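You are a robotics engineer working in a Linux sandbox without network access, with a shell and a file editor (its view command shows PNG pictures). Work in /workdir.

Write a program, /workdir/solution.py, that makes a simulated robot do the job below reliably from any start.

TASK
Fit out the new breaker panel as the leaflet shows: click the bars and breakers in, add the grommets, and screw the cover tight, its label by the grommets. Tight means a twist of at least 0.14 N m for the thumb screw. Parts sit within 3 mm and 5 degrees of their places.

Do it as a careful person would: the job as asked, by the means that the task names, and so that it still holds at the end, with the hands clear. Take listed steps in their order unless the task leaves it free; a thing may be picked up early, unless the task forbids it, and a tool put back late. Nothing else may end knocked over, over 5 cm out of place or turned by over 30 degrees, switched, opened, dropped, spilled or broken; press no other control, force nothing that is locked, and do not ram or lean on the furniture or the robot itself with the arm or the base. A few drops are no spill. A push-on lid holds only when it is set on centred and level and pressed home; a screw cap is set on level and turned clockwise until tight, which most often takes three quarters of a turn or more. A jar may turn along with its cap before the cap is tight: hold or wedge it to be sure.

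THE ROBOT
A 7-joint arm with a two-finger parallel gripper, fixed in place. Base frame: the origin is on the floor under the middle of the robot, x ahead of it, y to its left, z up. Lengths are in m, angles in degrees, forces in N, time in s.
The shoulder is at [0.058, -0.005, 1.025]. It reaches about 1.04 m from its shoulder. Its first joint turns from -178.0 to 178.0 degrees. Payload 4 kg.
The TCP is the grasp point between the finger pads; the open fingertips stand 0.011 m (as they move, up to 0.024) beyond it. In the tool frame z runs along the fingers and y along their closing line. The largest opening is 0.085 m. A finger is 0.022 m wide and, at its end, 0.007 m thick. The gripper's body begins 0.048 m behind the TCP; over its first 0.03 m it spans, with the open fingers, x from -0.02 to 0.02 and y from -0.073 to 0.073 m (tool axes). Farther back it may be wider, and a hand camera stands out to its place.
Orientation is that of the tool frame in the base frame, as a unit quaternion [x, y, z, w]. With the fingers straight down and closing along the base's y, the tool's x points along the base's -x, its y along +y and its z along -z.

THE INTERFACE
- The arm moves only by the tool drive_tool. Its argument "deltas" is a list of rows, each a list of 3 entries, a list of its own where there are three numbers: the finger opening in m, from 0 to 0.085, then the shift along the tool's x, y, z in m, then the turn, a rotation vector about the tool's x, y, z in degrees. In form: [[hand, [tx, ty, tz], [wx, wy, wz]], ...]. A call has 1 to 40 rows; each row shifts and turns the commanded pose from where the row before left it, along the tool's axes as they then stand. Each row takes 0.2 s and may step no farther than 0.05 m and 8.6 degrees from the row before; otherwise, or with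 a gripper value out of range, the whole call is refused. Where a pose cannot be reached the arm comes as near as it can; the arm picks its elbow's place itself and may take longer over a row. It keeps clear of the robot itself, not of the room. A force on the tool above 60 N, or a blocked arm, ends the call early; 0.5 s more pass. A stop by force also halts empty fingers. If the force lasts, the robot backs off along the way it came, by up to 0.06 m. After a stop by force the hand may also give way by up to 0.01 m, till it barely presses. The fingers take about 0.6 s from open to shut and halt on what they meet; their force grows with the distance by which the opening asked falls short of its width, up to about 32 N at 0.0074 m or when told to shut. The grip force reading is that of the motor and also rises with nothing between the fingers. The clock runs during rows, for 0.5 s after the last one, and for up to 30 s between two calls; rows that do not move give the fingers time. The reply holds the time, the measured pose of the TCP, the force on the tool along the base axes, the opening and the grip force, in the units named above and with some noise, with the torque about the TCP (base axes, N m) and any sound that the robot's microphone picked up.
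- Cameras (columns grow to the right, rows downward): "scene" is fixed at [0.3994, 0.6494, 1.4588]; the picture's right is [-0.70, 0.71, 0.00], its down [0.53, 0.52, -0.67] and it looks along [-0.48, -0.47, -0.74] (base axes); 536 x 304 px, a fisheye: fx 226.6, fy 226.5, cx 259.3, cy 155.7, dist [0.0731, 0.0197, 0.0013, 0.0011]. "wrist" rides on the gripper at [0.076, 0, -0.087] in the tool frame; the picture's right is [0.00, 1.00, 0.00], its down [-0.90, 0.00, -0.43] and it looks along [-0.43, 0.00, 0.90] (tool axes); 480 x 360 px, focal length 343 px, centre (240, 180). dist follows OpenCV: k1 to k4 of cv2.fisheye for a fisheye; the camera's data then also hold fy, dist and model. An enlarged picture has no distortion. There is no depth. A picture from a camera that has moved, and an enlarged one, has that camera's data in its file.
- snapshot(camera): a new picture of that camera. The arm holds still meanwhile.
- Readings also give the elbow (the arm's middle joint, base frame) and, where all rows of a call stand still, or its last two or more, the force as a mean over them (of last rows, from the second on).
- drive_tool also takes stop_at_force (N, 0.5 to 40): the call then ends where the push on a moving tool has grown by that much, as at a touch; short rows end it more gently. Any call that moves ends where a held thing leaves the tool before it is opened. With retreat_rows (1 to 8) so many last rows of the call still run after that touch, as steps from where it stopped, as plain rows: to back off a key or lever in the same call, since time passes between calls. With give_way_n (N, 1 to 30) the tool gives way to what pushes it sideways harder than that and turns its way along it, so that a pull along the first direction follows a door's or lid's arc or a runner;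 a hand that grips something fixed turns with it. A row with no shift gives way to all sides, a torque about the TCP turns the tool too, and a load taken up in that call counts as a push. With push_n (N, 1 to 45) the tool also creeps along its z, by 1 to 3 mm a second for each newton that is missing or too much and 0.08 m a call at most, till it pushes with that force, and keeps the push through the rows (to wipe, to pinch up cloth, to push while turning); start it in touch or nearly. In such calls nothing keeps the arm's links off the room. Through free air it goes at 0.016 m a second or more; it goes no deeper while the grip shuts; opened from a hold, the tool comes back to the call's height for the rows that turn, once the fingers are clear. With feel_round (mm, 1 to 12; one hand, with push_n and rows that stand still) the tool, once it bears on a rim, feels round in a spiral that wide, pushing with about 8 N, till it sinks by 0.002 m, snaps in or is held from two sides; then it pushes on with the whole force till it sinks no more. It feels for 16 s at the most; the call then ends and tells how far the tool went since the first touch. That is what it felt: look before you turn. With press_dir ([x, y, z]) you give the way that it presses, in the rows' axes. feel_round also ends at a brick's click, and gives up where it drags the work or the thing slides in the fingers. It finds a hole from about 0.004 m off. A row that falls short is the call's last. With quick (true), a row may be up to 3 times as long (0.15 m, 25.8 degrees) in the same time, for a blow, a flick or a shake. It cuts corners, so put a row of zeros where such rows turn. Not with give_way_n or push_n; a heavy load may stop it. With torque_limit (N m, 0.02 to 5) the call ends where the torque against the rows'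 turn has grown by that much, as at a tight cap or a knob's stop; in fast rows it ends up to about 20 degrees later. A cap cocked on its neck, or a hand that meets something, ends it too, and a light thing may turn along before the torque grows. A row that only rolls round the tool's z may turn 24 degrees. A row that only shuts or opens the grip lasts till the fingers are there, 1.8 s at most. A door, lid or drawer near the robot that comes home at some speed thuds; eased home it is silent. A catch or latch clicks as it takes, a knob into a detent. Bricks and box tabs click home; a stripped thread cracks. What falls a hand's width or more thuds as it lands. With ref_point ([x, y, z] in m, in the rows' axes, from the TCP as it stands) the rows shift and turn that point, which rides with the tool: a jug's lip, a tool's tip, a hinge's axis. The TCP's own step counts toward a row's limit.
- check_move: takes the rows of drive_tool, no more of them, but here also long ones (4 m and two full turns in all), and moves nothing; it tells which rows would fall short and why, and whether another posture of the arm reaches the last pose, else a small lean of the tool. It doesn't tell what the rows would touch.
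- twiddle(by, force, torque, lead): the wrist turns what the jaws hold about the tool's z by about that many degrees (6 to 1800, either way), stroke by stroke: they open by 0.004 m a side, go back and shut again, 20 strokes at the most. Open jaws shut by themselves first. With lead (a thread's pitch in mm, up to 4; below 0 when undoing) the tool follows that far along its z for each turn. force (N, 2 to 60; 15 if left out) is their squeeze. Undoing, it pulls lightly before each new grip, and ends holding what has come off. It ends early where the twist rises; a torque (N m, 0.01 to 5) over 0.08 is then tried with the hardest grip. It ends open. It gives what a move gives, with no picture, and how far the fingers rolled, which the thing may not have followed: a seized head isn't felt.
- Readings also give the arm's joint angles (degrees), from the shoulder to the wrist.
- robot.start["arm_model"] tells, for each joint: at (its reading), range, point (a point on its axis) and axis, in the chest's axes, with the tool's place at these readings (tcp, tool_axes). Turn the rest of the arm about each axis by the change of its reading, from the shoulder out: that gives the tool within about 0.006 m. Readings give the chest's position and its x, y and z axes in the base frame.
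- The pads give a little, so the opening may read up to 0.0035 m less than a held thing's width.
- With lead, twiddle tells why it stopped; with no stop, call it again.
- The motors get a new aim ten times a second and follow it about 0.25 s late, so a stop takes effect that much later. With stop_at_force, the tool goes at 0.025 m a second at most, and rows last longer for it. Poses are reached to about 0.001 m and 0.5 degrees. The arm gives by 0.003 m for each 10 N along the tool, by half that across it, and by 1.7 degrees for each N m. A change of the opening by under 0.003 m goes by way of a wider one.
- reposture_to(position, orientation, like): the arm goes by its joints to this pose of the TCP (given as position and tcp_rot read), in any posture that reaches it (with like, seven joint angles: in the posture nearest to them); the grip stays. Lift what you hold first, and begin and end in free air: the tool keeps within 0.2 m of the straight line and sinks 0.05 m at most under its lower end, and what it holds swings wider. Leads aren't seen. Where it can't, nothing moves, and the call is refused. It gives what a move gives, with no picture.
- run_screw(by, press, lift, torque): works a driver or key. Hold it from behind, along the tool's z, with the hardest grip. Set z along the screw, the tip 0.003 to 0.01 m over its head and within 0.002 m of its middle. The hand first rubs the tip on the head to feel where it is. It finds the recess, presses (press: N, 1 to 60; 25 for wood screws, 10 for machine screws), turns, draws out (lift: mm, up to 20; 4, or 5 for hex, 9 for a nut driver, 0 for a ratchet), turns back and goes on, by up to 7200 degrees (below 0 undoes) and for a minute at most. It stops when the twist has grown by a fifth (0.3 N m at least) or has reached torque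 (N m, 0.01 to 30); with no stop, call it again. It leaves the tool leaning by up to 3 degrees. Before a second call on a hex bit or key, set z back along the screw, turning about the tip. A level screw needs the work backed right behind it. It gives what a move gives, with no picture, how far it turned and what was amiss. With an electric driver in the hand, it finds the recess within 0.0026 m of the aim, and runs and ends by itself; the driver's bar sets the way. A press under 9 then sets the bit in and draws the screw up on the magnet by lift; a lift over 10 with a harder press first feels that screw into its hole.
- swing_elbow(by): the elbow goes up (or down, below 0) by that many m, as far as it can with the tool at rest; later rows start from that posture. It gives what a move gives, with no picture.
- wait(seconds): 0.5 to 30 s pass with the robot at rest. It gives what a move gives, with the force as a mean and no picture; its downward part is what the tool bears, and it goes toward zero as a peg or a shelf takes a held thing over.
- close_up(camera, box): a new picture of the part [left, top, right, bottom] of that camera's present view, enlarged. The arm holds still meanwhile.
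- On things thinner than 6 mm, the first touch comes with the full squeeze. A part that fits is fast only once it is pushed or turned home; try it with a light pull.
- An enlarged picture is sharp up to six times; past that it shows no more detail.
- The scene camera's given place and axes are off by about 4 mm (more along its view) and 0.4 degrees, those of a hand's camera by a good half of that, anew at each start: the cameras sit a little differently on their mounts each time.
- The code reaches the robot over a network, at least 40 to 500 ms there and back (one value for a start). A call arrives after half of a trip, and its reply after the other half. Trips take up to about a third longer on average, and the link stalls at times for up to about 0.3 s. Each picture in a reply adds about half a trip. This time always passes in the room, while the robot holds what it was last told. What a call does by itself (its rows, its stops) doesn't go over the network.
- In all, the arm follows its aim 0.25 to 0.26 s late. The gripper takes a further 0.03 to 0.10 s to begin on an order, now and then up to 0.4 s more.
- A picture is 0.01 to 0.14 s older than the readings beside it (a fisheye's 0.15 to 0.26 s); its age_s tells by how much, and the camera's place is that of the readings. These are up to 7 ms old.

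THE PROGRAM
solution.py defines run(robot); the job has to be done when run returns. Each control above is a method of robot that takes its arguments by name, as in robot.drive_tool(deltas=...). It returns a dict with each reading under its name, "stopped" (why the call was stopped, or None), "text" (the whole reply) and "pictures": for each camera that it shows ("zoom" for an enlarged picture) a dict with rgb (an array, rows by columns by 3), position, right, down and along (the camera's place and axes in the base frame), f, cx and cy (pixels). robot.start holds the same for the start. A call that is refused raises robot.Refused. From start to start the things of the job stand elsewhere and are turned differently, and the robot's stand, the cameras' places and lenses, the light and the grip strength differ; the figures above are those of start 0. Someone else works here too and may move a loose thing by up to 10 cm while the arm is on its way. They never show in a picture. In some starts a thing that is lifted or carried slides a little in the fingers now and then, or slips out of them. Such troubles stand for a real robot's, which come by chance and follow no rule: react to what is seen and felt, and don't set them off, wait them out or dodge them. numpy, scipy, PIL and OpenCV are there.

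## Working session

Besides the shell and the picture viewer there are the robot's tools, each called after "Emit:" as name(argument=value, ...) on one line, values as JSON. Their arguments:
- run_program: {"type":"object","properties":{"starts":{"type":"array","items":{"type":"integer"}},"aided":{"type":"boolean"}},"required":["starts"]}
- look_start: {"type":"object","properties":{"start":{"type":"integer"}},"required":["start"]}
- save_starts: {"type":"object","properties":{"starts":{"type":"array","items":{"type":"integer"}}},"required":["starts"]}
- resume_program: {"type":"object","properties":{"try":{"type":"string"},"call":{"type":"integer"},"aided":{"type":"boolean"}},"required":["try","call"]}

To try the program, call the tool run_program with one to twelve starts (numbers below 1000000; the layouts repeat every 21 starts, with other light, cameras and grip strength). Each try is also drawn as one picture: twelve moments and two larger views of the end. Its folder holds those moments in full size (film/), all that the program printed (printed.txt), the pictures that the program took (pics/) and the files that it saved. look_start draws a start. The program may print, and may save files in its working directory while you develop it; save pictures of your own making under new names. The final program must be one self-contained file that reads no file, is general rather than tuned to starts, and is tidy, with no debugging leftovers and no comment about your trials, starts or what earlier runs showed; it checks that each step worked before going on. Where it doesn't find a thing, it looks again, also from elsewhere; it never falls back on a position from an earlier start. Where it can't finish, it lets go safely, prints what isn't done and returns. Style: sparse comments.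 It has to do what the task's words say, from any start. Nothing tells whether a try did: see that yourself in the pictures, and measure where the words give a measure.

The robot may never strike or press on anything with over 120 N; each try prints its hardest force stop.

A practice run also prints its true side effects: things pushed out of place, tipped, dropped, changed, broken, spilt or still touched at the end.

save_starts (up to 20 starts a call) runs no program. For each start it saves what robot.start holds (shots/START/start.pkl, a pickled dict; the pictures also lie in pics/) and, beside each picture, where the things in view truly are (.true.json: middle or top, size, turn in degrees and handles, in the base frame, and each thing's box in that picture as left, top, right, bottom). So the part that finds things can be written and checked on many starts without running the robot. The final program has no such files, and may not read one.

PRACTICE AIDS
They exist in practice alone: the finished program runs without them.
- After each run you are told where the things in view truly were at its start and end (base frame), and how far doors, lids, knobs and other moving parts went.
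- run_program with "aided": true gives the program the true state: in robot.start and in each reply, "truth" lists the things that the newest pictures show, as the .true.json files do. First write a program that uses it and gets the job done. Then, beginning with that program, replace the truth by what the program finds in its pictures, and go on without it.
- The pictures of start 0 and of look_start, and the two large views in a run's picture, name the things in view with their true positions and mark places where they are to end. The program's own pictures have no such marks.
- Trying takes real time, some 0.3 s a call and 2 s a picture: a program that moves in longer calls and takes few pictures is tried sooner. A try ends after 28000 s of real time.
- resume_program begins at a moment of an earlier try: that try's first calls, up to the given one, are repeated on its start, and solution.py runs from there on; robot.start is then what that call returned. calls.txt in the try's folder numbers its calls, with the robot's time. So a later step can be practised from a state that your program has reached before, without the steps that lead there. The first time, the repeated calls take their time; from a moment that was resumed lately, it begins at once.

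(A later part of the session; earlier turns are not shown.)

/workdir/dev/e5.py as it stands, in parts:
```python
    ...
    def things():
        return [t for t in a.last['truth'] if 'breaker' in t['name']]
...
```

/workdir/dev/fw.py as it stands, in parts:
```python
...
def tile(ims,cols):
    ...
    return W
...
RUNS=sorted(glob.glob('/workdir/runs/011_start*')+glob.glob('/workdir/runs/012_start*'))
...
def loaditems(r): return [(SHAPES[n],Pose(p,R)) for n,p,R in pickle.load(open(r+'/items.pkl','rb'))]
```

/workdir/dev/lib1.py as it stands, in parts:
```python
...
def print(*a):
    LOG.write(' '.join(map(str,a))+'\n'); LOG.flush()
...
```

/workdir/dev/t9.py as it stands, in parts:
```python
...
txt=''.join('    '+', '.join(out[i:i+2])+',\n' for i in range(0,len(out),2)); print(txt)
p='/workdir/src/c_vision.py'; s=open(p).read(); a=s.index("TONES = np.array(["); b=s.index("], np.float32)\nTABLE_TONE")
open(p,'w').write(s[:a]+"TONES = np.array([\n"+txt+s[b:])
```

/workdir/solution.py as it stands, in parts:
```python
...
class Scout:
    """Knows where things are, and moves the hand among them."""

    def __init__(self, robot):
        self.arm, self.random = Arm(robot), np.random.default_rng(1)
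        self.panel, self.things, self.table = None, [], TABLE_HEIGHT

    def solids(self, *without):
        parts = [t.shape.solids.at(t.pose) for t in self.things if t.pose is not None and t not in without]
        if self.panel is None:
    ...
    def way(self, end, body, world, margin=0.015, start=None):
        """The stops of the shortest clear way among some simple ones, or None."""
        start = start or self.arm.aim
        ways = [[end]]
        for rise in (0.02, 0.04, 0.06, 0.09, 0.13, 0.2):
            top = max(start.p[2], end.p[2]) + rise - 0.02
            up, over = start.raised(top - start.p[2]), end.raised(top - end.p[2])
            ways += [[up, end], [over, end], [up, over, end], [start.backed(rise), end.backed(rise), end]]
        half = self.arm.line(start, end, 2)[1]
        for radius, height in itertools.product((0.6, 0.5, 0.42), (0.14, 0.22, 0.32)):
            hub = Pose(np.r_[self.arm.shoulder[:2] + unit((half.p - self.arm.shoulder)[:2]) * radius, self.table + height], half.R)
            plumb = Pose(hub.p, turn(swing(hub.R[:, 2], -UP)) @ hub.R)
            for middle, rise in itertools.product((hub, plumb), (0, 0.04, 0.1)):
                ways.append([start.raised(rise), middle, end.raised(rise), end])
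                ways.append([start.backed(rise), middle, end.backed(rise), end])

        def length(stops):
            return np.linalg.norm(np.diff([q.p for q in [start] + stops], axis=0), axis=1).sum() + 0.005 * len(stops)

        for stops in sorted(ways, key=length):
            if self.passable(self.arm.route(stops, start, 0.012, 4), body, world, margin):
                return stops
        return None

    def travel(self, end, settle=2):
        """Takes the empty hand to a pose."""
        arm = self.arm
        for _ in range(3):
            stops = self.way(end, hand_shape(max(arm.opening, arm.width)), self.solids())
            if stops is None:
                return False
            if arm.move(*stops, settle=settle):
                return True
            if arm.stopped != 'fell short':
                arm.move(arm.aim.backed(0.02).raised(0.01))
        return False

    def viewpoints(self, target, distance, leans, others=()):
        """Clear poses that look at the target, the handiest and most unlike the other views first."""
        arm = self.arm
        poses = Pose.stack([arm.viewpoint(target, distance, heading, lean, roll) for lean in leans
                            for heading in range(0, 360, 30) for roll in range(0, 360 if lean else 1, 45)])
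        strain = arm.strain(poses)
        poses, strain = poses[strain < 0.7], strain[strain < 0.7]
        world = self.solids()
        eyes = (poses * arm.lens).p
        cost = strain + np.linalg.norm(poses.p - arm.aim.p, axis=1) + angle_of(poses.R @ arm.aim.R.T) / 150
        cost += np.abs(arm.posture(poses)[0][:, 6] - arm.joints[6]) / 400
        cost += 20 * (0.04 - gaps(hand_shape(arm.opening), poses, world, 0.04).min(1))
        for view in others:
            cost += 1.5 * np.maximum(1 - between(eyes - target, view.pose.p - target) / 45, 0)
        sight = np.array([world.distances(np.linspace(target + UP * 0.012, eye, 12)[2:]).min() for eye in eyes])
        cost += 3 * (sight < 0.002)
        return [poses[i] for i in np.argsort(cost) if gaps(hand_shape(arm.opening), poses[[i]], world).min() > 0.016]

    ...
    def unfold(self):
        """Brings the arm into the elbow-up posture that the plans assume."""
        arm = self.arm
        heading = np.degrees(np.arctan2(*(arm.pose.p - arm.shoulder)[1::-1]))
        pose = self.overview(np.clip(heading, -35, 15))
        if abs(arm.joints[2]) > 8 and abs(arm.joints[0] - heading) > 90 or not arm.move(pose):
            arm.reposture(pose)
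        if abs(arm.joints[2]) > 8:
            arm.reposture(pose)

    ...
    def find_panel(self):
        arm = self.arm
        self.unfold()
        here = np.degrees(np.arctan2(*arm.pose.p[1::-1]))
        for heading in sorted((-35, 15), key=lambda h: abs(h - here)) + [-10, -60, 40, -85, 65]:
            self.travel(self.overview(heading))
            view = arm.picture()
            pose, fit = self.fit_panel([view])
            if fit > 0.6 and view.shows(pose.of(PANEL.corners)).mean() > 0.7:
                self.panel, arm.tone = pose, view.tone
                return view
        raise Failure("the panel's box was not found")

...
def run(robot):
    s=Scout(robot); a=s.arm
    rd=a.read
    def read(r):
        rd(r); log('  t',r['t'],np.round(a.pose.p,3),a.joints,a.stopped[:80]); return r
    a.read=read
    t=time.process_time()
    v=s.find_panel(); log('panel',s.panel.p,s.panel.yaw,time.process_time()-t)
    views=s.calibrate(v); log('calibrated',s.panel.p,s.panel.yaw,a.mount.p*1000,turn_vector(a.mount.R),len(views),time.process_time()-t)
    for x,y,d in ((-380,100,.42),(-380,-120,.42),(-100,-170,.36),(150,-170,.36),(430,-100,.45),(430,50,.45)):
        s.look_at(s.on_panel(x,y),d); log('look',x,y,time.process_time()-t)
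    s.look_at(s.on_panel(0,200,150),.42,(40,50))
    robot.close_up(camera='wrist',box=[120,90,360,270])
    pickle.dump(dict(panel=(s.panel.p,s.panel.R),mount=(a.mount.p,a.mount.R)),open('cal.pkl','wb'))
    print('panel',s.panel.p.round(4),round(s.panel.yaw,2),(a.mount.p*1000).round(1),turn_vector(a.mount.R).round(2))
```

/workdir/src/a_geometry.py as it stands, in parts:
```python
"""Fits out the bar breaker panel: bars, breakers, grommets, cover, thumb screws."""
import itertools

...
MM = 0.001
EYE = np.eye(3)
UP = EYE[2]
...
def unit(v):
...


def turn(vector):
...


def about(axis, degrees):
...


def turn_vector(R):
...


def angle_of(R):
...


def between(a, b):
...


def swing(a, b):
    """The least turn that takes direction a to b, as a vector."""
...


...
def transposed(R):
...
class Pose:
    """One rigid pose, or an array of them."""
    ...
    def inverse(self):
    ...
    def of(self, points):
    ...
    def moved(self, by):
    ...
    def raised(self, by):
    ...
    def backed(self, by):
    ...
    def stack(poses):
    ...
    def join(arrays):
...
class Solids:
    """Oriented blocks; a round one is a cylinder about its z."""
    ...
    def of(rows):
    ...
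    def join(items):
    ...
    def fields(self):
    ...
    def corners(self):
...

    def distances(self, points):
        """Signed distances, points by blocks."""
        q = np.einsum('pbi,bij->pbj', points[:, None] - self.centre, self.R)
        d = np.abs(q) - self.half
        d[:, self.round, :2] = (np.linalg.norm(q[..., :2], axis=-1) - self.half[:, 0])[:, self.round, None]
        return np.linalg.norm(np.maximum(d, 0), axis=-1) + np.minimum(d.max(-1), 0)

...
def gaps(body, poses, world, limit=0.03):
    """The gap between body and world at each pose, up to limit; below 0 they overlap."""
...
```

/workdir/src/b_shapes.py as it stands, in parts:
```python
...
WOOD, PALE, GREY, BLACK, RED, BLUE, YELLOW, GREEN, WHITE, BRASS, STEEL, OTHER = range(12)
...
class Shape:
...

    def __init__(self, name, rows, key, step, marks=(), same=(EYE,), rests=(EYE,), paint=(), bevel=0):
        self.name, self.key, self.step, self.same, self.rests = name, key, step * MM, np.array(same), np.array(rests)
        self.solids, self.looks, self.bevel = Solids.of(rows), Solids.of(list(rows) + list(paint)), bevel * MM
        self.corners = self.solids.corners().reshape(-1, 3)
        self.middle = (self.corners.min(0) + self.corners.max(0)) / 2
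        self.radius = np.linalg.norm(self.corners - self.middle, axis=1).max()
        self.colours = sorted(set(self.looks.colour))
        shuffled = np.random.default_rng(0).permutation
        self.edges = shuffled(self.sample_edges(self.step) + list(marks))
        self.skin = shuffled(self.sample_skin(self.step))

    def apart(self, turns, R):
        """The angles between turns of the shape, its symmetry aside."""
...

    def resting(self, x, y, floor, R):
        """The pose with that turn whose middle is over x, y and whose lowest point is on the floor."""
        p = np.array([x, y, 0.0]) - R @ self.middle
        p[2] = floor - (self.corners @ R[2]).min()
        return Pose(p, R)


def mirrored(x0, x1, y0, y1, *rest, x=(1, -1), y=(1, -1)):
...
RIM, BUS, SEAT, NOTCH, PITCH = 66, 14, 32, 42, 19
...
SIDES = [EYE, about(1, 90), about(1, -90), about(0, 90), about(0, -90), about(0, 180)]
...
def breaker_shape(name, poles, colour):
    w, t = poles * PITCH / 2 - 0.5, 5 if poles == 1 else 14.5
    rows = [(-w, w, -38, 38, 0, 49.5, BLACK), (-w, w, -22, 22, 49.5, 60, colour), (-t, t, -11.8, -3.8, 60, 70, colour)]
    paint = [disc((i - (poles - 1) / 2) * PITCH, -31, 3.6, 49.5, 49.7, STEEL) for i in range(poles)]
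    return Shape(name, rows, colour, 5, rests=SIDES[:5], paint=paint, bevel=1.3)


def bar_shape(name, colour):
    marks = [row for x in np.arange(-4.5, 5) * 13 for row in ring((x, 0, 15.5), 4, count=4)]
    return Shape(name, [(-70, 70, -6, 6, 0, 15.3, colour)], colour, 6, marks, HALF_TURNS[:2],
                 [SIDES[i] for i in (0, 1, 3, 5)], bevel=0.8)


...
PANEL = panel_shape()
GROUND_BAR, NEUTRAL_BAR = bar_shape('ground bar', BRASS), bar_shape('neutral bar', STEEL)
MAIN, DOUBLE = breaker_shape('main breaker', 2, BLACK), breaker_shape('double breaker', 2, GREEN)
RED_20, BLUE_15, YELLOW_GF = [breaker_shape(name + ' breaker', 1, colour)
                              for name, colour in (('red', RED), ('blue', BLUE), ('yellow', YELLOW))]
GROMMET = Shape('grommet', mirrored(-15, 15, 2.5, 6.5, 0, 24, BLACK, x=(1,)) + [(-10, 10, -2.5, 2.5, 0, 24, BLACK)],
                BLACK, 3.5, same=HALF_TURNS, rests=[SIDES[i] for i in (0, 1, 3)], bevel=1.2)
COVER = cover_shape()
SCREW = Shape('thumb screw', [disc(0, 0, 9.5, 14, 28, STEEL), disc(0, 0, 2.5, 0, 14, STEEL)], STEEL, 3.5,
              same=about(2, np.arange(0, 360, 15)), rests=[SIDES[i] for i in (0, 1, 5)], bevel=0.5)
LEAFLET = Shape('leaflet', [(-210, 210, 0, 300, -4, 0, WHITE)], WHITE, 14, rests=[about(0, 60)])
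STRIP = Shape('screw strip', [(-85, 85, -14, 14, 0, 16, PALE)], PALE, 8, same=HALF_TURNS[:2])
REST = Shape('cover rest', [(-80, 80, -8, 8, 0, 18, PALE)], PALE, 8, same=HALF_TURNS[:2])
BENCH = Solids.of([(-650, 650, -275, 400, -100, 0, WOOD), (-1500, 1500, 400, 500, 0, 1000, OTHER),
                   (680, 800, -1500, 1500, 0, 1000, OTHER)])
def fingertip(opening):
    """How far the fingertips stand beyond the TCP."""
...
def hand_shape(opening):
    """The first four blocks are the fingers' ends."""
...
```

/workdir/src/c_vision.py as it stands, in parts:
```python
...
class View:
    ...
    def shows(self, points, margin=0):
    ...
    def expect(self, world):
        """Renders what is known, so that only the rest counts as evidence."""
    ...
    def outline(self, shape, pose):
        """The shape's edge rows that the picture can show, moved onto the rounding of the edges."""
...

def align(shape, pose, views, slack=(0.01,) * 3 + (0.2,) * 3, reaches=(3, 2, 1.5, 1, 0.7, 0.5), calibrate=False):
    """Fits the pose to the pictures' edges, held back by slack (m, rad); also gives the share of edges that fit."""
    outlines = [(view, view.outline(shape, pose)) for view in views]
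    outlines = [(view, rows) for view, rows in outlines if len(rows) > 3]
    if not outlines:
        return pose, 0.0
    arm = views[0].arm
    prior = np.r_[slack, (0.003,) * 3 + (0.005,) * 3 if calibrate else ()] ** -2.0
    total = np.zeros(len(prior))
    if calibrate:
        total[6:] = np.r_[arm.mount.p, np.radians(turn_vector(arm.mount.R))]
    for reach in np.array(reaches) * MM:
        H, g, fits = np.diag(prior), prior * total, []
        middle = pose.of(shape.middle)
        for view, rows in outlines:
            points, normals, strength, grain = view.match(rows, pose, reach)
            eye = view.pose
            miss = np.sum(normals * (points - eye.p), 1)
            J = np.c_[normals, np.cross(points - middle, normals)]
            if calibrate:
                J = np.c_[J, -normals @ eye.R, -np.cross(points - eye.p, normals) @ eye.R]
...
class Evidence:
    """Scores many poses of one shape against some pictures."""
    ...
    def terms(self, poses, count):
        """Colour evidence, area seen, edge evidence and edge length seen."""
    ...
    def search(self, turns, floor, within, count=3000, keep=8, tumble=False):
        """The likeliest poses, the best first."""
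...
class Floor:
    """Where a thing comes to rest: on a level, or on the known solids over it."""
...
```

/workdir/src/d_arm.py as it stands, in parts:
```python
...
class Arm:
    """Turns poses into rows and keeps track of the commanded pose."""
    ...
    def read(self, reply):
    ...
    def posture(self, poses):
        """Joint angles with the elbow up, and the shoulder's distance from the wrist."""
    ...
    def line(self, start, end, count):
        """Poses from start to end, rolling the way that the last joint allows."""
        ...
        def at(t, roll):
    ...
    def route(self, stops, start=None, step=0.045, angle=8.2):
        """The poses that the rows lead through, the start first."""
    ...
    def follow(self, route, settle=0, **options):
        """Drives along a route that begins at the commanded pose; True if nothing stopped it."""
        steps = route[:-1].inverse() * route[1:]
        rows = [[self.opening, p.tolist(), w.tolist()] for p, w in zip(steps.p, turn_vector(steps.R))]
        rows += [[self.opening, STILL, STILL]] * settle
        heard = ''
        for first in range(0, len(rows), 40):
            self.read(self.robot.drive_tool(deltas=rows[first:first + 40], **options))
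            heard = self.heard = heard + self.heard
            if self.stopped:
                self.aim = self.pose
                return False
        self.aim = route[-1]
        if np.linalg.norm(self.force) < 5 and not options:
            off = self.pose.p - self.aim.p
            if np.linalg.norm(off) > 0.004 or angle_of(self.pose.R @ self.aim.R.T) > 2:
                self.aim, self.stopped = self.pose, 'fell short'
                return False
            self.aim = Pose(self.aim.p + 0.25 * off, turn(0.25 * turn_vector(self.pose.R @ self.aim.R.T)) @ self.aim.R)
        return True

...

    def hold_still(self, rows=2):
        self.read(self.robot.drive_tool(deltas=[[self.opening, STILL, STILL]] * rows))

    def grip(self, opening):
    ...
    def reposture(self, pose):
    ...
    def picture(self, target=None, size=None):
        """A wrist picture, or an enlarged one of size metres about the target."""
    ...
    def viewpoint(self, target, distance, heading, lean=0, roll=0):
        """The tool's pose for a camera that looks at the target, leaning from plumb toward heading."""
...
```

```bash
cd /workdir; python3 - <<'E'
import re
def sub(f,a,b,n=1):
    s=open(f).read(); assert s.count(a)>=1,(f,a); open(f,'w').write(s.replace(a,b) if n==0 else s.replace(a,b,n))
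B='src/b_shapes.py'
sub(B,"same=(EYE,), rests=(EYE,), paint=(), bevel=0):","same=(EYE,), rests=(EYE,), paint=(), bevel=0, twins=()):")
sub(B,"""        self.corners = self.solids.corners().reshape(-1, 3)
""","""        self.twins, self.corners = list(twins), self.solids.hull()
""")
sub(B,"""    def resting(self, x, y, floor, R):""","""    def turned(self, pose, R):
        \"\"\"The pose after a turn about the shape's middle, in its own axes.\"\"\"
        return pose * Pose(self.middle - R @ self.middle, R)

    def levelled(self, pose, floor):
        \"\"\"The nearest pose in which the shape rests flat on the floor, if there is one close by.\"\"\"
        turns = (pose.R @ self.same)[:, None] @ transposed(self.rests)
        i, j = np.unravel_index(turns[..., 2, 2].argmax(), turns.shape[:2])
        if turns[i, j, 2, 2] < 0.985 or abs(pose.of(self.corners)[:, 2].min() - floor) > 0.005:
            return None
        return self.resting(*pose.of(self.middle)[:2], floor, turn(swing(turns[i, j, :, 2], UP)) @ pose.R)

    def resting(self, x, y, floor, R):""")
sub(B,"rests=SIDES[:5], paint=paint, bevel=1.3)","rests=SIDES[:5], paint=paint, bevel=1.3, twins=[about(2, 180)])")
sub(B,"[SIDES[i] for i in (0, 1, 3, 5)], bevel=0.8)","[SIDES[i] for i in (0, 1, 3, 5)], bevel=0.8, twins=about(0, [90, 180, 270]))")
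sub(B,"rests=[SIDES[i] for i in (0, 1, 3)], bevel=1.2)","rests=[SIDES[i] for i in (0, 1, 3)], bevel=1.2, twins=[about(1, 90)])")
A='src/a_geometry.py'
sub(A,"""    def distances(self, points):""","""    def hull(self):
        \"\"\"Corners of the blocks and points on the cylinders' rims.\"\"\"
        rim = np.array([(np.cos(a), np.sin(a), z) for a in np.arange(16) * np.pi / 8 for z in (-1, 1)])
        rims = [centre + (rim * half) @ R.T for centre, R, half, _, _ in zip(*self[self.round].fields())]
        return np.concatenate([self[~self.round].corners().reshape(-1, 3)] + rims)

    def distances(self, points):""")
C='src/c_vision.py'
sub(C,"""def align(shape, pose, views, slack=(0.01,) * 3 + (0.2,) * 3, reaches=(3, 2, 1.5, 1, 0.7, 0.5), calibrate=False):
    \"\"\"Fits the pose to the pictures' edges, held back by slack (m, rad); also gives the share of edges that fit.\"\"\"""",
"""FLAT, FREE = (0.01, 0.01, 1e-5, 1e-5, 1e-5, 0.2), (0.01, 0.01, 0.01, 0.2, 0.2, 0.2)


def align(shape, pose, views, slack, reaches=(3, 2, 1.5, 1, 0.7, 0.5), axes=EYE, calibrate=False):
    \"\"\"Fits the pose to the pictures' edges, held back by slack (m, rad); also gives the share of edges that fit.\"\"\"""")
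sub(C,"""    prior = np.r_[slack, (0.003,) * 3 + (0.005,) * 3 if calibrate else ()] ** -2.0
""","""    prior = np.diag(np.r_[slack, (0.003,) * 3 + (0.005,) * 3 if calibrate else ()] ** -2.0)
    for part in np.s_[:3, :3], np.s_[3:6, 3:6]:
        prior[part] = axes @ prior[part] @ axes.T
""")
sub(C,"H, g, fits = np.diag(prior), prior * total, []","H, g, fits = prior, prior @ total, []")
D='src/d_arm.py'
sub(D,"""    def hold_still(self, rows=2):""","""    def home_in(self, target, within=0.0004, tries=5):
        \"\"\"Corrects the tool's pose by its readings, in free air.\"\"\"
        for _ in range(tries):
            off, twist = target.p - self.pose.p, turn_vector(target.R @ self.pose.R.T)
            if np.linalg.norm(off * [1, 1, 0.5]) < within and np.linalg.norm(twist) < 900 * within:
                break
            self.aim = self.pose
            if not self.move(Pose(self.pose.p + 0.7 * off, turn(0.7 * twist) @ self.pose.R), step=0.01, settle=1):
                return False
        self.aim = self.pose
        return True

    def hold_still(self, rows=2):""")
E
cat > src/e_scene.py <<'E'
# ---------------------------------------------------------------- looking round

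TABLE_HEIGHT = 0.74
STOCK = ((LEAFLET, 1), (COVER, 1), (STRIP, 1), (REST, 2), (DOUBLE, 1), (RED_20, 3), (BLUE_15, 3), (YELLOW_GF, 2),
         (MAIN, 1), (GROUND_BAR, 1), (NEUTRAL_BAR, 1), (GROMMET, 3), (SCREW, 4))
FIXTURES = (LEAFLET, STRIP, REST)
UNSEEN_PARTS = Solids.of([(-650, 650, -275, 400, 0, 90)])
UNSEEN_LEAFLET = Solids.of([(-330, 380, 105, 400, 0, 130), (-330, 380, 170, 400, 0, 270)])
TOUR = ((-380, 100, 420), (-380, -120, 420), (-100, -170, 360), (150, -170, 360), (430, -100, 450), (430, 50, 450))
WIDE_TOUR = tuple((x, y, 340) for y, xs in ((-170, range(-520, 521, 208)), (20, range(520, -521, -208)), (230, (-520, -320, 480)))
                  for x in xs)


class Failure(Exception):
    """The job cannot go on."""


class Mishap(Exception):
    """A step went wrong, and another try may mend it."""


class Thing:
    """pose is None while it is lost; last is where to look first."""

    def __init__(self, shape):
        self.shape, self.pose, self.last, self.placed, self.views = shape, None, None, False, []

    @property
    def middle(self):
        return self.pose.of(self.shape.middle)

    def lose(self):
        if self.pose is not None:
            self.last, self.pose, self.placed, self.views = self.middle, None, False, []


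class Sighting:
    """A pose fitted to pictures, and how well they bear it out."""

    def __init__(self, evidence, pose, slack, reaches):
        self.pose, self.fit = align(evidence.shape, pose, evidence.views, slack, reaches)
        colour, self.area, edge, length = evidence.terms(Pose.stack([self.pose]), None)[:, 0]
        self.colour, self.edge = colour / (self.area + 1e-9), edge / (length + 1e-9)
        self.merit = self.fit + self.colour + 0.5 * self.edge
        self.sound = self.fit > 0.6 and self.edge > 0.3


class Scout:
    """Knows where things are, and moves the hand among them."""

    def __init__(self, robot):
        self.arm, self.random = Arm(robot), np.random.default_rng(1)
        self.panel, self.table, self.surveyed = None, TABLE_HEIGHT, False
        self.things = [Thing(shape) for shape, count in STOCK for _ in range(count)]

    def known(self, *without):
        return [thing for thing in self.things if thing.pose is not None and thing not in without]

    def solids(self, *without):
        if self.panel is None:
            return Solids.of([(-2000, 2000, -2000, 2000, 0, self.table / MM + 150)])
        fixed = [PANEL.solids, BENCH] + [UNSEEN_PARTS] * (not self.surveyed) + [UNSEEN_LEAFLET] * (self.things[0].pose is None)
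        return Solids.join([Solids.join(fixed).at(self.panel)] + [t.shape.solids.at(t.pose) for t in self.known(*without)])

    def scenery(self, *without):
        return Solids.join([PANEL.looks.at(self.panel), BENCH.at(self.panel)]
                           + [t.shape.looks.at(t.pose) for t in self.known(*without)])

    def on_panel(self, x, y, z=0):
        return self.panel.of(np.array([x, y, z]) * MM)

    def from_edge(self, points):
        """How far points are inside the bench's outline."""
        top = BENCH[:1].at(self.panel)
        return (top.half[0] - np.abs((points - top.centre[0]) @ top.R[0]))[..., :2].min(-1)

    def passable(self, route, body, world, margin):
        """Whether the route is in reach and keeps the margin; straight over its ends, their own room will do."""
        strain = self.arm.strain(route)
        if strain.max() > max(1, strain[0] + 0.05):
            return False
        gap = gaps(body, route, world, margin + MM).min(1)
        sweep = np.linalg.norm(np.diff(route.of(body.centre)[..., :2], axis=0), axis=-1).min(1)
        gone = np.r_[0, np.cumsum(sweep + 0.0004 * angle_of(transposed(route.R[:-1]) @ route.R[1:]))]
        wanted = np.minimum(margin, np.minimum(gap[0] + 0.4 * gone, gap[-1] + 0.4 * (gone[-1] - gone)))
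        return bool(np.all(gap >= wanted - 3e-4))

    def way(self, end, body, world, margin=0.015, start=None, laden=False):
        """The stops of the shortest clear way among some simple ones, or None."""
        start = start or self.arm.aim
        ways = [[end]]
        for rise in (0, 0.013, 0.022, 0.032, 0.043, 0.055, 0.07, 0.09, 0.12, 0.18):
            top = max(start.p[2], end.p[2]) + rise
            up, over = start.raised(top - start.p[2]), end.raised(top - end.p[2])
            ways += [[up, end], [over, end], [up, over, end], [start.backed(rise), end.backed(rise), end]]
        half = self.arm.line(start, end, 2)[1]
        for radius, height in itertools.product((0.68, 0.6, 0.5, 0.42), (0.14, 0.22, 0.32)):
            hub = Pose(np.r_[self.arm.shoulder[:2] + unit((half.p - self.arm.shoulder)[:2]) * radius, self.table + height], half.R)
            plumb = Pose(hub.p, turn(swing(hub.R[:, 2], -UP)) @ hub.R)
            for middle, rise in itertools.product((hub, plumb), (0, 0.04, 0.1)):
                ways.append([start.raised(rise), middle, end.raised(rise), end])
                ways.append([start.backed(rise), middle, end.backed(rise), end])

        def length(stops):
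            points = np.array([q.p for q in [start] + stops])
            overboard = max(0.05 - self.from_edge(points[1:]).min(), 0) if laden else 0
            return np.linalg.norm(np.diff(points, axis=0), axis=1).sum() + 0.005 * len(stops) + 10 * overboard

        for stops in sorted(ways, key=length):
            if self.passable(self.arm.route(stops, start, 0.01, 4), body, world, margin):
                return [b for a, b in zip([start] + stops, stops) if b is end or np.linalg.norm(b.p - a.p) > 1e-4]
        return None

    def travel(self, end, settle=2):
        """Takes the empty hand to a pose."""
        arm = self.arm
        for _ in range(3):
            stops = self.way(end, hand_shape(max(arm.opening, arm.width)), self.solids())
            if stops is None:
                return False
            if arm.move(*stops, settle=settle):
                return True
            log('travel stopped', arm.stopped)
            if arm.stopped != 'fell short':
                arm.move(arm.aim.backed(0.02).raised(0.01))
        return False

    def viewpoints(self, target, distance, leans, others=()):
        """Clear poses that look at the target, the handiest and most unlike the other views first."""
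        arm = self.arm
        poses = Pose.stack([arm.viewpoint(target, distance, heading, lean, roll) for lean in leans
                            for heading in range(0, 360, 30) for roll in range(0, 360 if lean else 1, 45)])
        strain, world = arm.strain(poses), self.solids()
        room = gaps(hand_shape(arm.opening), poses, world, 0.04).min(1)
        keep = (strain < 0.7) & (room > 0.016)
        poses, cost = poses[keep], (strain + 20 * (0.04 - room))[keep]
        eyes = (poses * arm.lens).p
        cost += np.linalg.norm(poses.p - arm.aim.p, axis=1) + angle_of(poses.R @ arm.aim.R.T) / 150
        cost += np.abs(arm.posture(poses)[0][:, 6] - arm.joints[6]) / 400
        for view in others:
            cost += 1.5 * np.maximum(1 - between(eyes - target, view.pose.p - target) / 45, 0)
        cost += [3 * (world.distances(np.linspace(target + UP * 0.012, eye, 12)[2:]).min() < 0.002) for eye in eyes]
        return [poses[i] for i in np.argsort(cost)]

    def look_at(self, target, distance, leans=(15, 30), others=(), size=None):
        for extra in (0, 0.07, 0.15):
            for pose in self.viewpoints(target, distance + extra, leans + (40, 50) * (extra > 0), others)[:4]:
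                if self.travel(pose):
                    return self.arm.picture(target if size else None, size)
        return self.arm.picture()

    def unfold(self):
        """Brings the arm into the elbow-up posture that the plans assume."""
        arm = self.arm
        heading = np.degrees(np.arctan2(*(arm.pose.p - arm.shoulder)[1::-1]))
        pose = self.overview(np.clip(heading, -35, 15))
        if abs(arm.joints[2]) > 8 and abs(arm.joints[0] - heading) > 90 or not arm.move(pose):
            arm.reposture(pose)
        if abs(arm.joints[2]) > 8:
            arm.reposture(pose)

    def overview(self, heading):
        return self.arm.viewpoint(np.r_[about(2, heading)[:2, 0] * 0.66, self.table], 0.52, heading, 12)

    def fit_panel(self, views):
        for view in views:
            view.expect(Solids.of([(-3000, 3000, -3000, 3000, 0, self.table / MM, WOOD)]))
        found = Evidence(PANEL, views, self.random).search(
            lambda n: about(2, self.random.uniform(0, 360, n)), Floor(self.table), lambda p: p[:, 0] > 0.1, 5000)
        slack = (0.01, 0.01, 0.003, 0.005, 0.005, 0.1)
        fits = [align(PANEL, pose, views, slack, (8, 5, 3, 2, 1.5, 1)) for pose in found[:3]]
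        if not fits:
            return None, 0
        best = max(fits, key=lambda fit: fit[1])[0]
        fits += [align(PANEL, best * Pose([x * PITCH * MM, 0, 0]), views, slack, (4, 3, 2, 1)) for x in (-1, -0.5, 0.5, 1)]
        return max(fits, key=lambda fit: fit[1])

    def find_panel(self):
        arm = self.arm
        self.unfold()
        here = np.degrees(np.arctan2(*arm.pose.p[1::-1]))
        for heading in sorted((-35, 15), key=lambda h: abs(h - here)) + [-10, -60, 40, -85, 65]:
            self.travel(self.overview(heading))
            view = arm.picture()
            pose, fit = self.fit_panel([view])
            log('panel fit', fit)
            if fit > 0.6 and view.shows(pose.of(PANEL.corners)).mean() > 0.7:
                self.panel, arm.tone = pose, view.tone
                views = self.calibrate(view)
                if views:
                    return views
                self.panel, self.table, arm.mount = None, TABLE_HEIGHT, Pose()
        raise Failure("the panel's box was not found")

    def calibrate(self, first):
        """Measures the box and the camera's seat on the hand together, from unlike views."""
        arm, views = self.arm, [first]
        for _ in range(5):
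            poses = self.viewpoints(self.on_panel(0, 0, 40), 0.31, (10, 25, 38), views)
            unlike = [min(angle_of(pose.R @ view.tool.R.T) for view in views) for pose in poses]
            for i in sorted(range(len(poses)), key=lambda i: i / len(poses) - min(unlike[i], 80) / 60)[:6]:
                if self.travel(poses[i], settle=3):
                    views.append(arm.picture())
                    break
        slack = (0.01, 0.01, 0.003, 0.002, 0.002, 0.1)
        for reaches in ((10, 7, 5, 4, 3, 3), (3, 2, 1.5, 1, 0.7, 0.5, 0.5)):
            pose, fit = align(PANEL, self.panel, views, slack, reaches, calibrate=True)
            self.panel = Pose(pose.p, about(2, pose.yaw))
        self.table, arm.tone = self.panel.p[2] - 0.0004, np.median([view.tone for view in views], 0)
        log('calibrated', fit, self.panel.p, self.panel.yaw, arm.mount.p * 1000, turn_vector(arm.mount.R))
        return views if fit > 0.72 else None

    def evidence(self, shape, views, *without):
        world = self.scenery(*without)
        return Evidence(shape, [view.expect(world) for view in views], self.random)

    def slack(self, shape, pose):
        if shape in (COVER, LEAFLET) or abs(pose.of(shape.corners)[:, 2].min() - self.table) > 1e-4:
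            return FREE
        return (0.01, 0.01, 0.003) + FLAT[3:] if shape is SCREW and pose.R[2, 2] > 0.99 else FLAT

    def sight(self, evidence, pose, reaches=(3, 2, 1.5, 1, 0.7), twins=True):
        """The best fit of the shape near the pose, or near one that looks much the same."""
        shape, slack = evidence.shape, self.slack(evidence.shape, pose)
        found = [Sighting(evidence, pose, slack, reaches)]
        for R in shape.twins if twins else ():
            twin = shape.turned(found[0].pose, R)
            if slack is not FREE:
                twin = shape.resting(*twin.of(shape.middle)[:2], self.table, twin.R)
            found.append(Sighting(evidence, twin, slack, (2, 1.5, 1, 0.7)))
        return max(found, key=lambda sighting: sighting.merit)

    def clashes(self, shape, pose, *without):
        return gaps(shape.solids, Pose.stack([pose]), self.solids(*without)[len(BENCH) + len(PANEL.solids):]).min() < -0.006

    def take_stock(self, views):
        """Looks in the pictures for all that is not found yet, standing as it is set out."""
        for shape, _ in STOCK:
            wanted = [thing for thing in self.things if thing.shape is shape and thing.pose is None]
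            if not wanted:
                continue
            evidence, spread = self.evidence(shape, views), 6 if shape in FIXTURES else 180
            poses = evidence.search(lambda n: about(2, self.panel.yaw + self.random.uniform(-spread, spread, n)) @ shape.rests[0],
                                    Floor(self.table + 0.012 * (shape is COVER)), lambda p: self.from_edge(p) > -0.03,
                                    1500 * len(wanted) + 1000, 3 * len(wanted) + 2)
            reaches = (12, 8, 5, 4, 3, 2, 1, 0.7) if shape in (COVER, LEAFLET) else (3, 2, 1.5, 1, 0.7)
            for pose in poses:
                others = [thing for thing in self.known() if thing.shape is shape]
                if wanted and all(gaps(shape.solids, Pose.stack([pose]), shape.solids.at(t.pose)).min() > -0.004 for t in others):
                    seen = self.sight(evidence, pose, reaches)
                    log(' stock', shape.name, self.panel.inverse().of(seen.pose.p) / MM, seen.fit, seen.colour, seen.edge)
                    if seen.sound:
                        wanted.pop(0).pose = seen.pose

    def lost(self):
        return [thing for thing in self.things if thing.pose is None and thing.shape not in FIXTURES]

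    def survey(self):
        views = self.find_panel()
        views += [self.look_at(self.on_panel(x, y), distance * MM) for x, y, distance in TOUR]
        views.append(self.look_at(self.on_panel(0, 200, 150), 0.42, (40, 50)))
        self.take_stock(views)
        for first in range(0, len(WIDE_TOUR), 3):
            if self.lost():
                views = views[:6] + [self.look_at(self.on_panel(x, y), distance * MM, (10, 20))
                                     for x, y, distance in WIDE_TOUR[first:first + 3]]
                self.take_stock(views)
        self.surveyed = True

    def any_turns(self, shape, flat):
        def turns(n):
            R = about(2, self.random.uniform(0, 360, n)) @ shape.rests[self.random.integers(len(shape.rests), size=n)]
            return R if flat else turn(self.random.normal(size=(n, 3)) * [25, 25, 0]) @ R
        return turns

    def hunt(self, thing, views, centre, radius):
        """Sightings of a thing that may lie in any way, on the bench or on other things; the best first."""
        shape, evidence = thing.shape, self.evidence(thing.shape, views, thing)

        def within(points):
            return np.linalg.norm((points - centre)[:, :2], axis=1) < radius

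        heaps = Floor(self.table, self.solids(thing), centre)
        poses = evidence.search(self.any_turns(shape, True), Floor(self.table), within, 5000, 8)[:3]
        poses += evidence.search(self.any_turns(shape, False), heaps, within, 8000, 10, tumble=True)[:4]
        found = [self.sight(evidence, shape.levelled(pose, self.table) or pose) for pose in poses]
        for seen in found:
            log(' hunt', shape.name, self.panel.inverse().of(seen.pose.of(shape.middle)) / MM, seen.pose.R[2], seen.fit, seen.colour, seen.edge, seen.area * 1e6)
        return sorted(found, key=lambda seen: -seen.merit)

    def look_twice(self, target, distance):
        first = self.look_at(target, distance, (15, 25))
        return [first, self.look_at(target, distance, (15, 25), [first])]

    def seek(self, thing):
        """Finds a lost thing: first round where it was, then all over the bench."""
        thing.lose()
        self.arm.grip(0.085)
        big = thing.shape.radius
        spots = [np.r_[thing.last[:2], self.table + 0.03]] * 2 if thing.last is not None else []
        for spot in spots + [self.on_panel(x, y, 30) for x, y, _ in WIDE_TOUR]:
            for rough in self.hunt(thing, self.look_twice(spot, 0.3 + big), spot, 0.2)[:2]:
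                if rough.fit > 0.5 and rough.colour > 0.1:
                    middle = rough.pose.of(thing.shape.middle)
                    views = self.look_twice(middle, 0.17 + big)
                    found = self.hunt(thing, views, middle, 0.03 + big) + [self.sight(self.evidence(thing.shape, views), rough.pose)]
                    best = max(found, key=lambda seen: seen.merit)
                    if best.sound:
                        thing.pose, thing.views = best.pose, views
                        return
        raise Failure(f'a {thing.shape.name} is nowhere to be found')


E
cat > src/f_grips.py <<'E'
# ---------------------------------------------------------------- grips

ROOM = 0.003


class Grips:
    """The ways to hold a shape: poses of the tool in the shape's frame, with their widths and costs.
    A pinch is a closing axis, the block between the pads, the pads' offsets, the area that suffices and a penalty."""

    def __init__(self, shape, pinches, step=15):
        parts = [self.sample(shape, step, *pinch) for pinch in pinches]
        self.poses = Pose.join([part[0] for part in parts])
        self.width, self.cost = [np.concatenate([part[i] for part in parts]) for i in (1, 2)]

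    @staticmethod
    def sample(shape, step, axis, block, offsets, enough, penalty):
        low, high = np.reshape(block, (3, 2)).T * MM
        width, centre = (high - low)[axis], (low + high) / 2
        ticks = [[a + 1e-4] if i == axis else np.arange(a + MM / 2, b, MM) for i, (a, b) in enumerate(zip(low, high))]
        face = np.array(list(itertools.product(*ticks)))
        face = face[shape.solids.distances(face).min(1) < 0.0004] - centre
        z = -EYE[2 if axis < 2 else 0]
        depths, lines, poses, costs = np.arange(38, 1.9, -0.5) * MM, [], [], []
        for angle, side, offset in itertools.product(range(0, 360, step), (1, -1), np.array(offsets) * MM):
            R = about(axis, angle) @ np.c_[np.cross(side * EYE[axis], z), side * EYE[axis], z]
            x, _, along = (face @ R).T
            under = np.abs(x - offset) < 0.011
            if under.any():
                tips = along[under].min() + depths
                covered = along[under] < tips[:, None]
                area = covered.sum(1)
                aside = np.abs(covered @ x[under] / np.maximum(area, 1))
                keep = (area > 0.3 * enough) & (area < 1.6 * enough)
                poses.append(Pose(centre + np.outer(tips - fingertip(width), R[:, 2]) + offset * R[:, 0],
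                                  np.tile(R, (len(tips), 1, 1)))[keep])
                costs.append(penalty + (2.5 * np.maximum(1 - area / enough, 0) ** 2 + aside / 0.04)[keep])
                lines += [len(poses)] * keep.sum()
        poses, costs, lines = Pose.join(poses), np.concatenate(costs), np.array(lines)
        keep = gaps(hand_shape(width + 0.002), poses, shape.solids, 0.002).min(1) > 0.0004
        keep &= gaps(hand_shape(width + 0.002)[4:], poses, shape.solids, 0.003).min(1) > 0.002
        keep = np.concatenate([np.nonzero(keep & (lines == line))[0][::4] for line in np.unique(lines)])
        return poses[keep], np.full(len(keep), width), costs[keep]


@functools.cache
def grips_of(shape):
    if shape is COVER:
        strips = [(0, block, (-40, -20, 0, 20, 40), 40, 1.5) for block in mirrored(115, 160, -23, 23, 0.5, 3, y=(1,))]
        return Grips(shape, [(1, (-30, 30, 52, 58, 3, 25), (-16, -8, 0, 8, 16), 380, 0)], 5)
    if shape is SCREW:
        return Grips(shape, [(1, (-2, 2, -9.5, 9.5, 14, 28), (-5, 0, 5), 44, 0)])
    if shape is GROMMET:
        return Grips(shape, [(1, (-15, 15, -6.5, 6.5, 0, 24), (-5, 0, 5), 300, 0), (0, (-15, 15, -6.5, 6.5, 0, 24), (0,), 110, 0.3),
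                             (2, (-15, 15, -6.5, 6.5, 0, 24), (0,), 170, 0.3)])
    if shape in (GROUND_BAR, NEUTRAL_BAR):
        return Grips(shape, [(axis, (-70, 70, -6, 6, 0, 15.3), (-54, -36, -20, -8, 0, 8, 20, 36, 54), 220, 0) for axis in (1, 2)])
    w = shape.solids.half[0, 0] / MM
    return Grips(shape, [(1, (-w, w, -22, 22, 49.5, 60), (-8, -6, -4, 0, 4, 6, 8), 150, 0),
                         (1, (-w, w, -38, 38, 0, 49.5), (-12, -6, 0, 6, 12), 300, 0.6),
                         (0, (-w, w, -38, 38, 0, 60), (-28, -14, 0, 14, 28), 400, 0.2)])


class Move:
    """One pick and put: the tool's pose in the thing's frame, and where the thing goes."""

    def __init__(self, hold, width, target, final):
        self.hold, self.width, self.target, self.final = hold, width, target, final


class Planner(Scout):
    STAGE_COST = 3

    def room(self, tools, width, world, opened=ROOM):
        """The least gap of the hand, shut and open at the poses and open on its way there."""
        near = world[world.distances(tools.p.mean(0)[None])[0] < 0.42 + np.ptp(tools.p, axis=0).max()]
        wide, least = hand_shape(min(width + 2 * opened, 0.085)), np.full(len(tools), 0.008)
        for body, back in ((hand_shape(width + 0.001)[:4], 0), (wide, 0), (wide, 0.022), (wide, 0.045)):
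            live = np.nonzero(least > 0.0008)[0]
            gap = gaps(body, tools[live].backed(back), near, 0.011)
            gap[:, 4:] -= 0.003
            least[live] = np.minimum(least[live], gap.min(1))
        return least

    def options(self, shape, poses, world, lean=70):
        """The cost of every grip at each pose and symmetry; infinite where the hand can't go."""
        grips = grips_of(shape)
        frames = poses.R[:, None] @ shape.same
        down, askew = [frames[..., 2, :] @ grips.poses.R[..., i].T for i in (2, 1)]
        index = np.array(np.nonzero((-down > np.cos(np.radians(lean))) & (np.abs(askew) < 0.8)))
        n, i, g = index
        tools = poses[n] * Pose(shape.middle - shape.same[i] @ shape.middle, shape.same[i]) * grips.poses[g]
        strain = np.maximum(self.arm.strain(tools), self.arm.strain(tools.raised(0.05)))
        costs = np.full(down.shape, np.inf)
        for width in np.unique(grips.width):
            live = np.nonzero((strain < 0.97) & (grips.width[g] == width))[0]
            if len(live):
                room, where = self.room(tools[live], width, world), tuple(index[:, live])
                cost = grips.cost[g[live]] + 1.5 * strain[live] ** 2 + 2 * (1 + down[where]) + 4 * askew[where] ** 2
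                costs[where] = np.where(room > 0.0008, cost + (np.maximum(0.005 - room, 0) / 0.0035) ** 2, np.inf)
        return costs

    def stages(self, thing, world):
        """Poses at free places of the bench where the thing could be set down for a new grip."""
        shape = thing.shape
        spots = np.array([self.on_panel(x, y, 12) for x in range(-600, 601, 25) for y in range(-200, 351, 25)])
        lying = world[world.corners()[..., 2].max(1) > self.table + 0.002]
        room = np.minimum(lying.distances(spots).min(1), self.from_edge(spots) - 0.03) - shape.radius
        cost = 2 * np.linalg.norm(spots - thing.middle, axis=1) + 25 * np.maximum(0.07 - room, 0) + 100 * (room < 0.01)
        cost += 6 * np.maximum(np.abs(np.linalg.norm((spots - self.arm.shoulder)[:, :2], axis=1) - 0.53) - 0.04, 0)
        turns = np.zeros((0, 3, 3))
        for rest, yaw in itertools.product(shape.rests, range(0, 360, 30)):
            if not (shape.apart(turns, about(2, yaw) @ rest) < 10).any():
                turns = np.concatenate([turns, [about(2, yaw) @ rest]])
        poses = []
        for _ in range(2):
            spot = spots[np.argmin(cost)]
            cost[np.linalg.norm(spots - spot, axis=1) < 0.12] += 10
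            poses += [shape.resting(*spot[:2], self.table, R) for R in turns]
        return Pose.stack(poses)

    def load(self, shape, hold, width):
        return Solids.join([hand_shape(width + 0.001), shape.solids.at(hold.inverse())])

    def choose(self, thing, here, targets, costs, hover, world):
        """The cheapest move for which there is a way; only the first target is the final one."""
        shape, grips, arm = thing.shape, grips_of(thing.shape), self.arm
        total = here.min(0) + costs.min(1) + np.linalg.norm(targets.p - thing.pose.p, axis=1)[:, None]
        best = np.argsort(total, axis=None)[:400]
        n, g = np.unravel_index(best[np.isfinite(total.ravel()[best])], total.shape)
        holds = Pose(shape.middle - shape.same @ shape.middle, shape.same) * grips.poses[g[:, None]]
        picks, puts = thing.pose * holds, targets[n[:, None]] * holds
        rolls = np.abs(arm.posture(picks)[0][:, :, None, 6] - arm.posture(puts)[0][:, None, :, 6])
        total = here.T[g][:, :, None] + costs[n, :, g][:, None] + rolls / 200
        total += np.linalg.norm(targets.p[n] - thing.pose.p, axis=1)[:, None, None]
        for _ in range(8):
            if not np.isfinite(total).any():
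                break
            k, i, j = np.unravel_index(total.argmin(), total.shape)
            move = Move(holds[k, i], grips.width[g[k]], puts[k, j] * holds[k, i].inverse(), n[k] == 0)
            end = puts[k, j].moved(hover if move.final else UP * 0.012)
            if self.way(end, self.load(shape, move.hold, move.width), world, 0.012, picks[k, i], laden=True):
                log('move', shape.name, 'final' if move.final else self.panel.inverse().of(move.target.p) / MM, 'cost', total.min(), 'w', move.width, 'hold', move.hold.p / MM, move.hold.R[:, 2], 'lean', between(picks[k, i].R[:, 2], -UP), between(puts[k, j].R[:, 2], -UP))
                return move
            alike = (angle_of(picks.R @ picks.R[k, i].T) < 20)[:, :, None] & (angle_of(puts.R @ puts.R[k, j].T) < 20)[:, None]
            total[alike & (n == n[k])[:, None, None]] = np.inf
        return None

    def plan(self, thing, goal, hover, lean):
        """The next move toward the goal: straight there, or to a place where a better grip can be had."""
        shape, world = thing.shape, self.solids(thing)
        here = self.options(shape, Pose.stack([thing.pose]), world)[0]
        there = self.options(shape, Pose.stack([goal]), world, lean)
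        if not np.isfinite(here).any():
            return None
        if (here.min(0) + there[0].min(0)).min() < there.min() + 1.5 * self.STAGE_COST:
            move = self.choose(thing, here, Pose.stack([goal]), there, hover, world)
            if move:
                return move
        stages = self.stages(thing, world)
        costs = self.options(shape, stages, world, 62)
        least, holding = costs.min(1), there[0].min(0)
        for _ in range(3):
            onward = (least + holding).min(1) + self.STAGE_COST
            holding = np.minimum(holding, (least + onward[:, None]).min(0))
        return self.choose(thing, here, Pose.join([Pose.stack([goal]), stages]),
                           np.concatenate([there, costs + onward[:, None, None]]), hover, world)


E
cat > src/g_job.py <<'E'
# ---------------------------------------------------------------- handling

class Seat:
    """A place in the box (mm): where a part ends, from where it goes in and how hard it is pushed."""

    def __init__(self, shape, x, y, z, entry, push, clicks, aside=0):
        self.shape, self.spot, self.push, self.clicks = shape, np.array([x, y, z]) * MM, push, clicks
        self.entry, self.aside = entry * MM, aside * MM


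def leaflet_seats():
    """Bars, breakers from the left and grommets, in the leaflet's order."""
    seats = [Seat(NEUTRAL_BAR, 0, 65, SEAT, 5.5, 10, True), Seat(GROUND_BAR, 0, -65, SEAT, 5.5, 10, True)]
    left = -6 * PITCH
    for shape in (MAIN, DOUBLE, RED_20, BLUE_15, YELLOW_GF, RED_20, RED_20, BLUE_15, YELLOW_GF, BLUE_15):
        width = PITCH * (2 if shape in (MAIN, DOUBLE) else 1)
        seats.append(Seat(shape, left + width / 2, 0, BUS, 6.5, 14, True, 15))
        left += width
    return seats + [Seat(GROMMET, x, -93, NOTCH, RIM - NOTCH, 8, False) for x in (-80, 0, 80)]


class Fitter(Planner):
    def __init__(self, robot):
        super().__init__(robot)
        self.held = self.hold = self.width = None

    @property
    def held_pose(self):
        return self.arm.pose * self.hold.inverse()

    def opening_for(self, tool, width, world):
        """The widest useful opening that keeps the fingers off the neighbours."""
        rooms = np.array([0.009, 0.006, 0.0045, ROOM])
        tools = Pose.stack([tool])
        gap = np.array([self.room(tools, width, world, room)[0] for room in rooms])
        return min(width + 2 * rooms[np.argmax(gap >= min(gap[-1], 0.004) - 3e-4)], 0.085)

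    def inspect(self, thing):
        """Measures the thing anew from where the hand is."""
        shape, view = thing.shape, self.arm.picture()
        seen = self.sight(self.evidence(shape, [view], thing), thing.pose, twins=False)
        log(' inspect', shape.name, seen.fit, seen.colour, seen.edge, (seen.pose.p - thing.pose.p) / MM, turn_vector(seen.pose.R @ thing.pose.R.T))
        keep(self, 'inspect', view, shape, seen.pose)
        if seen.fit < 0.45 or seen.colour < 0.1:
            thing.lose()
            raise Mishap(f'the {shape.name} is not where it was')
        if thing.views and self.slack(shape, thing.pose) is FREE:
            seen = self.sight(self.evidence(shape, thing.views + [view], thing), thing.pose, twins=False)
        thing.pose = seen.pose

    def pick(self, thing, move):
        arm, world = self.arm, self.solids(thing)
        tool = thing.pose * move.hold
        opening = self.opening_for(tool, move.width, world)
        arm.opening = max(opening, arm.opening)
        if not self.travel(tool.backed(0.055)):
            raise Mishap(f'there is no way to the {thing.shape.name}')
        self.inspect(thing)
        tool = thing.pose * move.hold
        if self.room(Pose.stack([tool]), move.width, world)[0] < 0:
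            raise Mishap(f'the {thing.shape.name} needs another grip')
        arm.opening = self.opening_for(tool, move.width, world)
        arm.move(tool.backed(0.04), settle=2)
        arm.home_in(tool.backed(0.04), 0.001, 2)
        reached = arm.move(tool, step=0.01, stop_at_force=5) or np.linalg.norm(arm.pose.p - tool.p) < 0.003
        if reached:
            arm.home_in(tool, 0.0008, 2)
            arm.grip(move.width - 0.011)
            arm.hold_still(1)
        log(' grip', reached, arm.width / MM, (arm.pose.p - tool.p) / MM, arm.force)
        if not reached or not -0.004 < arm.width - move.width < 0.0025:
            self.let_go(opening)
            thing.lose()
            raise Mishap(f'the {thing.shape.name} was missed')
        off = arm.pose.R.T @ (tool.p - arm.pose.p)
        twist = turn_vector(arm.pose.R.T @ tool.R)
        self.hold = move.hold * Pose(off * [1, 0, 1], about(1, twist[1])).inverse()
        self.held, self.width, thing.views = thing, move.width, []

    def let_go(self, opening):
        """Opens the fingers and draws them back."""
        arm = self.arm
        arm.grip(opening)
        self.held = None
        arm.move(arm.aim.backed(0.025), step=0.008, stop_at_force=8)
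        arm.move(arm.aim.backed(0.03), step=0.015, settle=2)

    def check_grip(self):
        arm, thing = self.arm, self.held
        if 'left the tool' in arm.stopped or arm.width < self.width - 0.0045:
            thing.pose, self.held = self.held_pose, None
            log(' DROP', thing.shape.name, self.panel.inverse().of(thing.middle) / MM, arm.width)
            thing.lose()
            arm.move(arm.aim.raised(0.06), step=0.02)
            raise Mishap(f'the {thing.shape.name} slipped out of the fingers')

    def carry(self, pose):
        """Takes the held thing to a pose, low and slowly."""
        arm, thing = self.arm, self.held
        for margin in (0.012, 0.008, 0.004):
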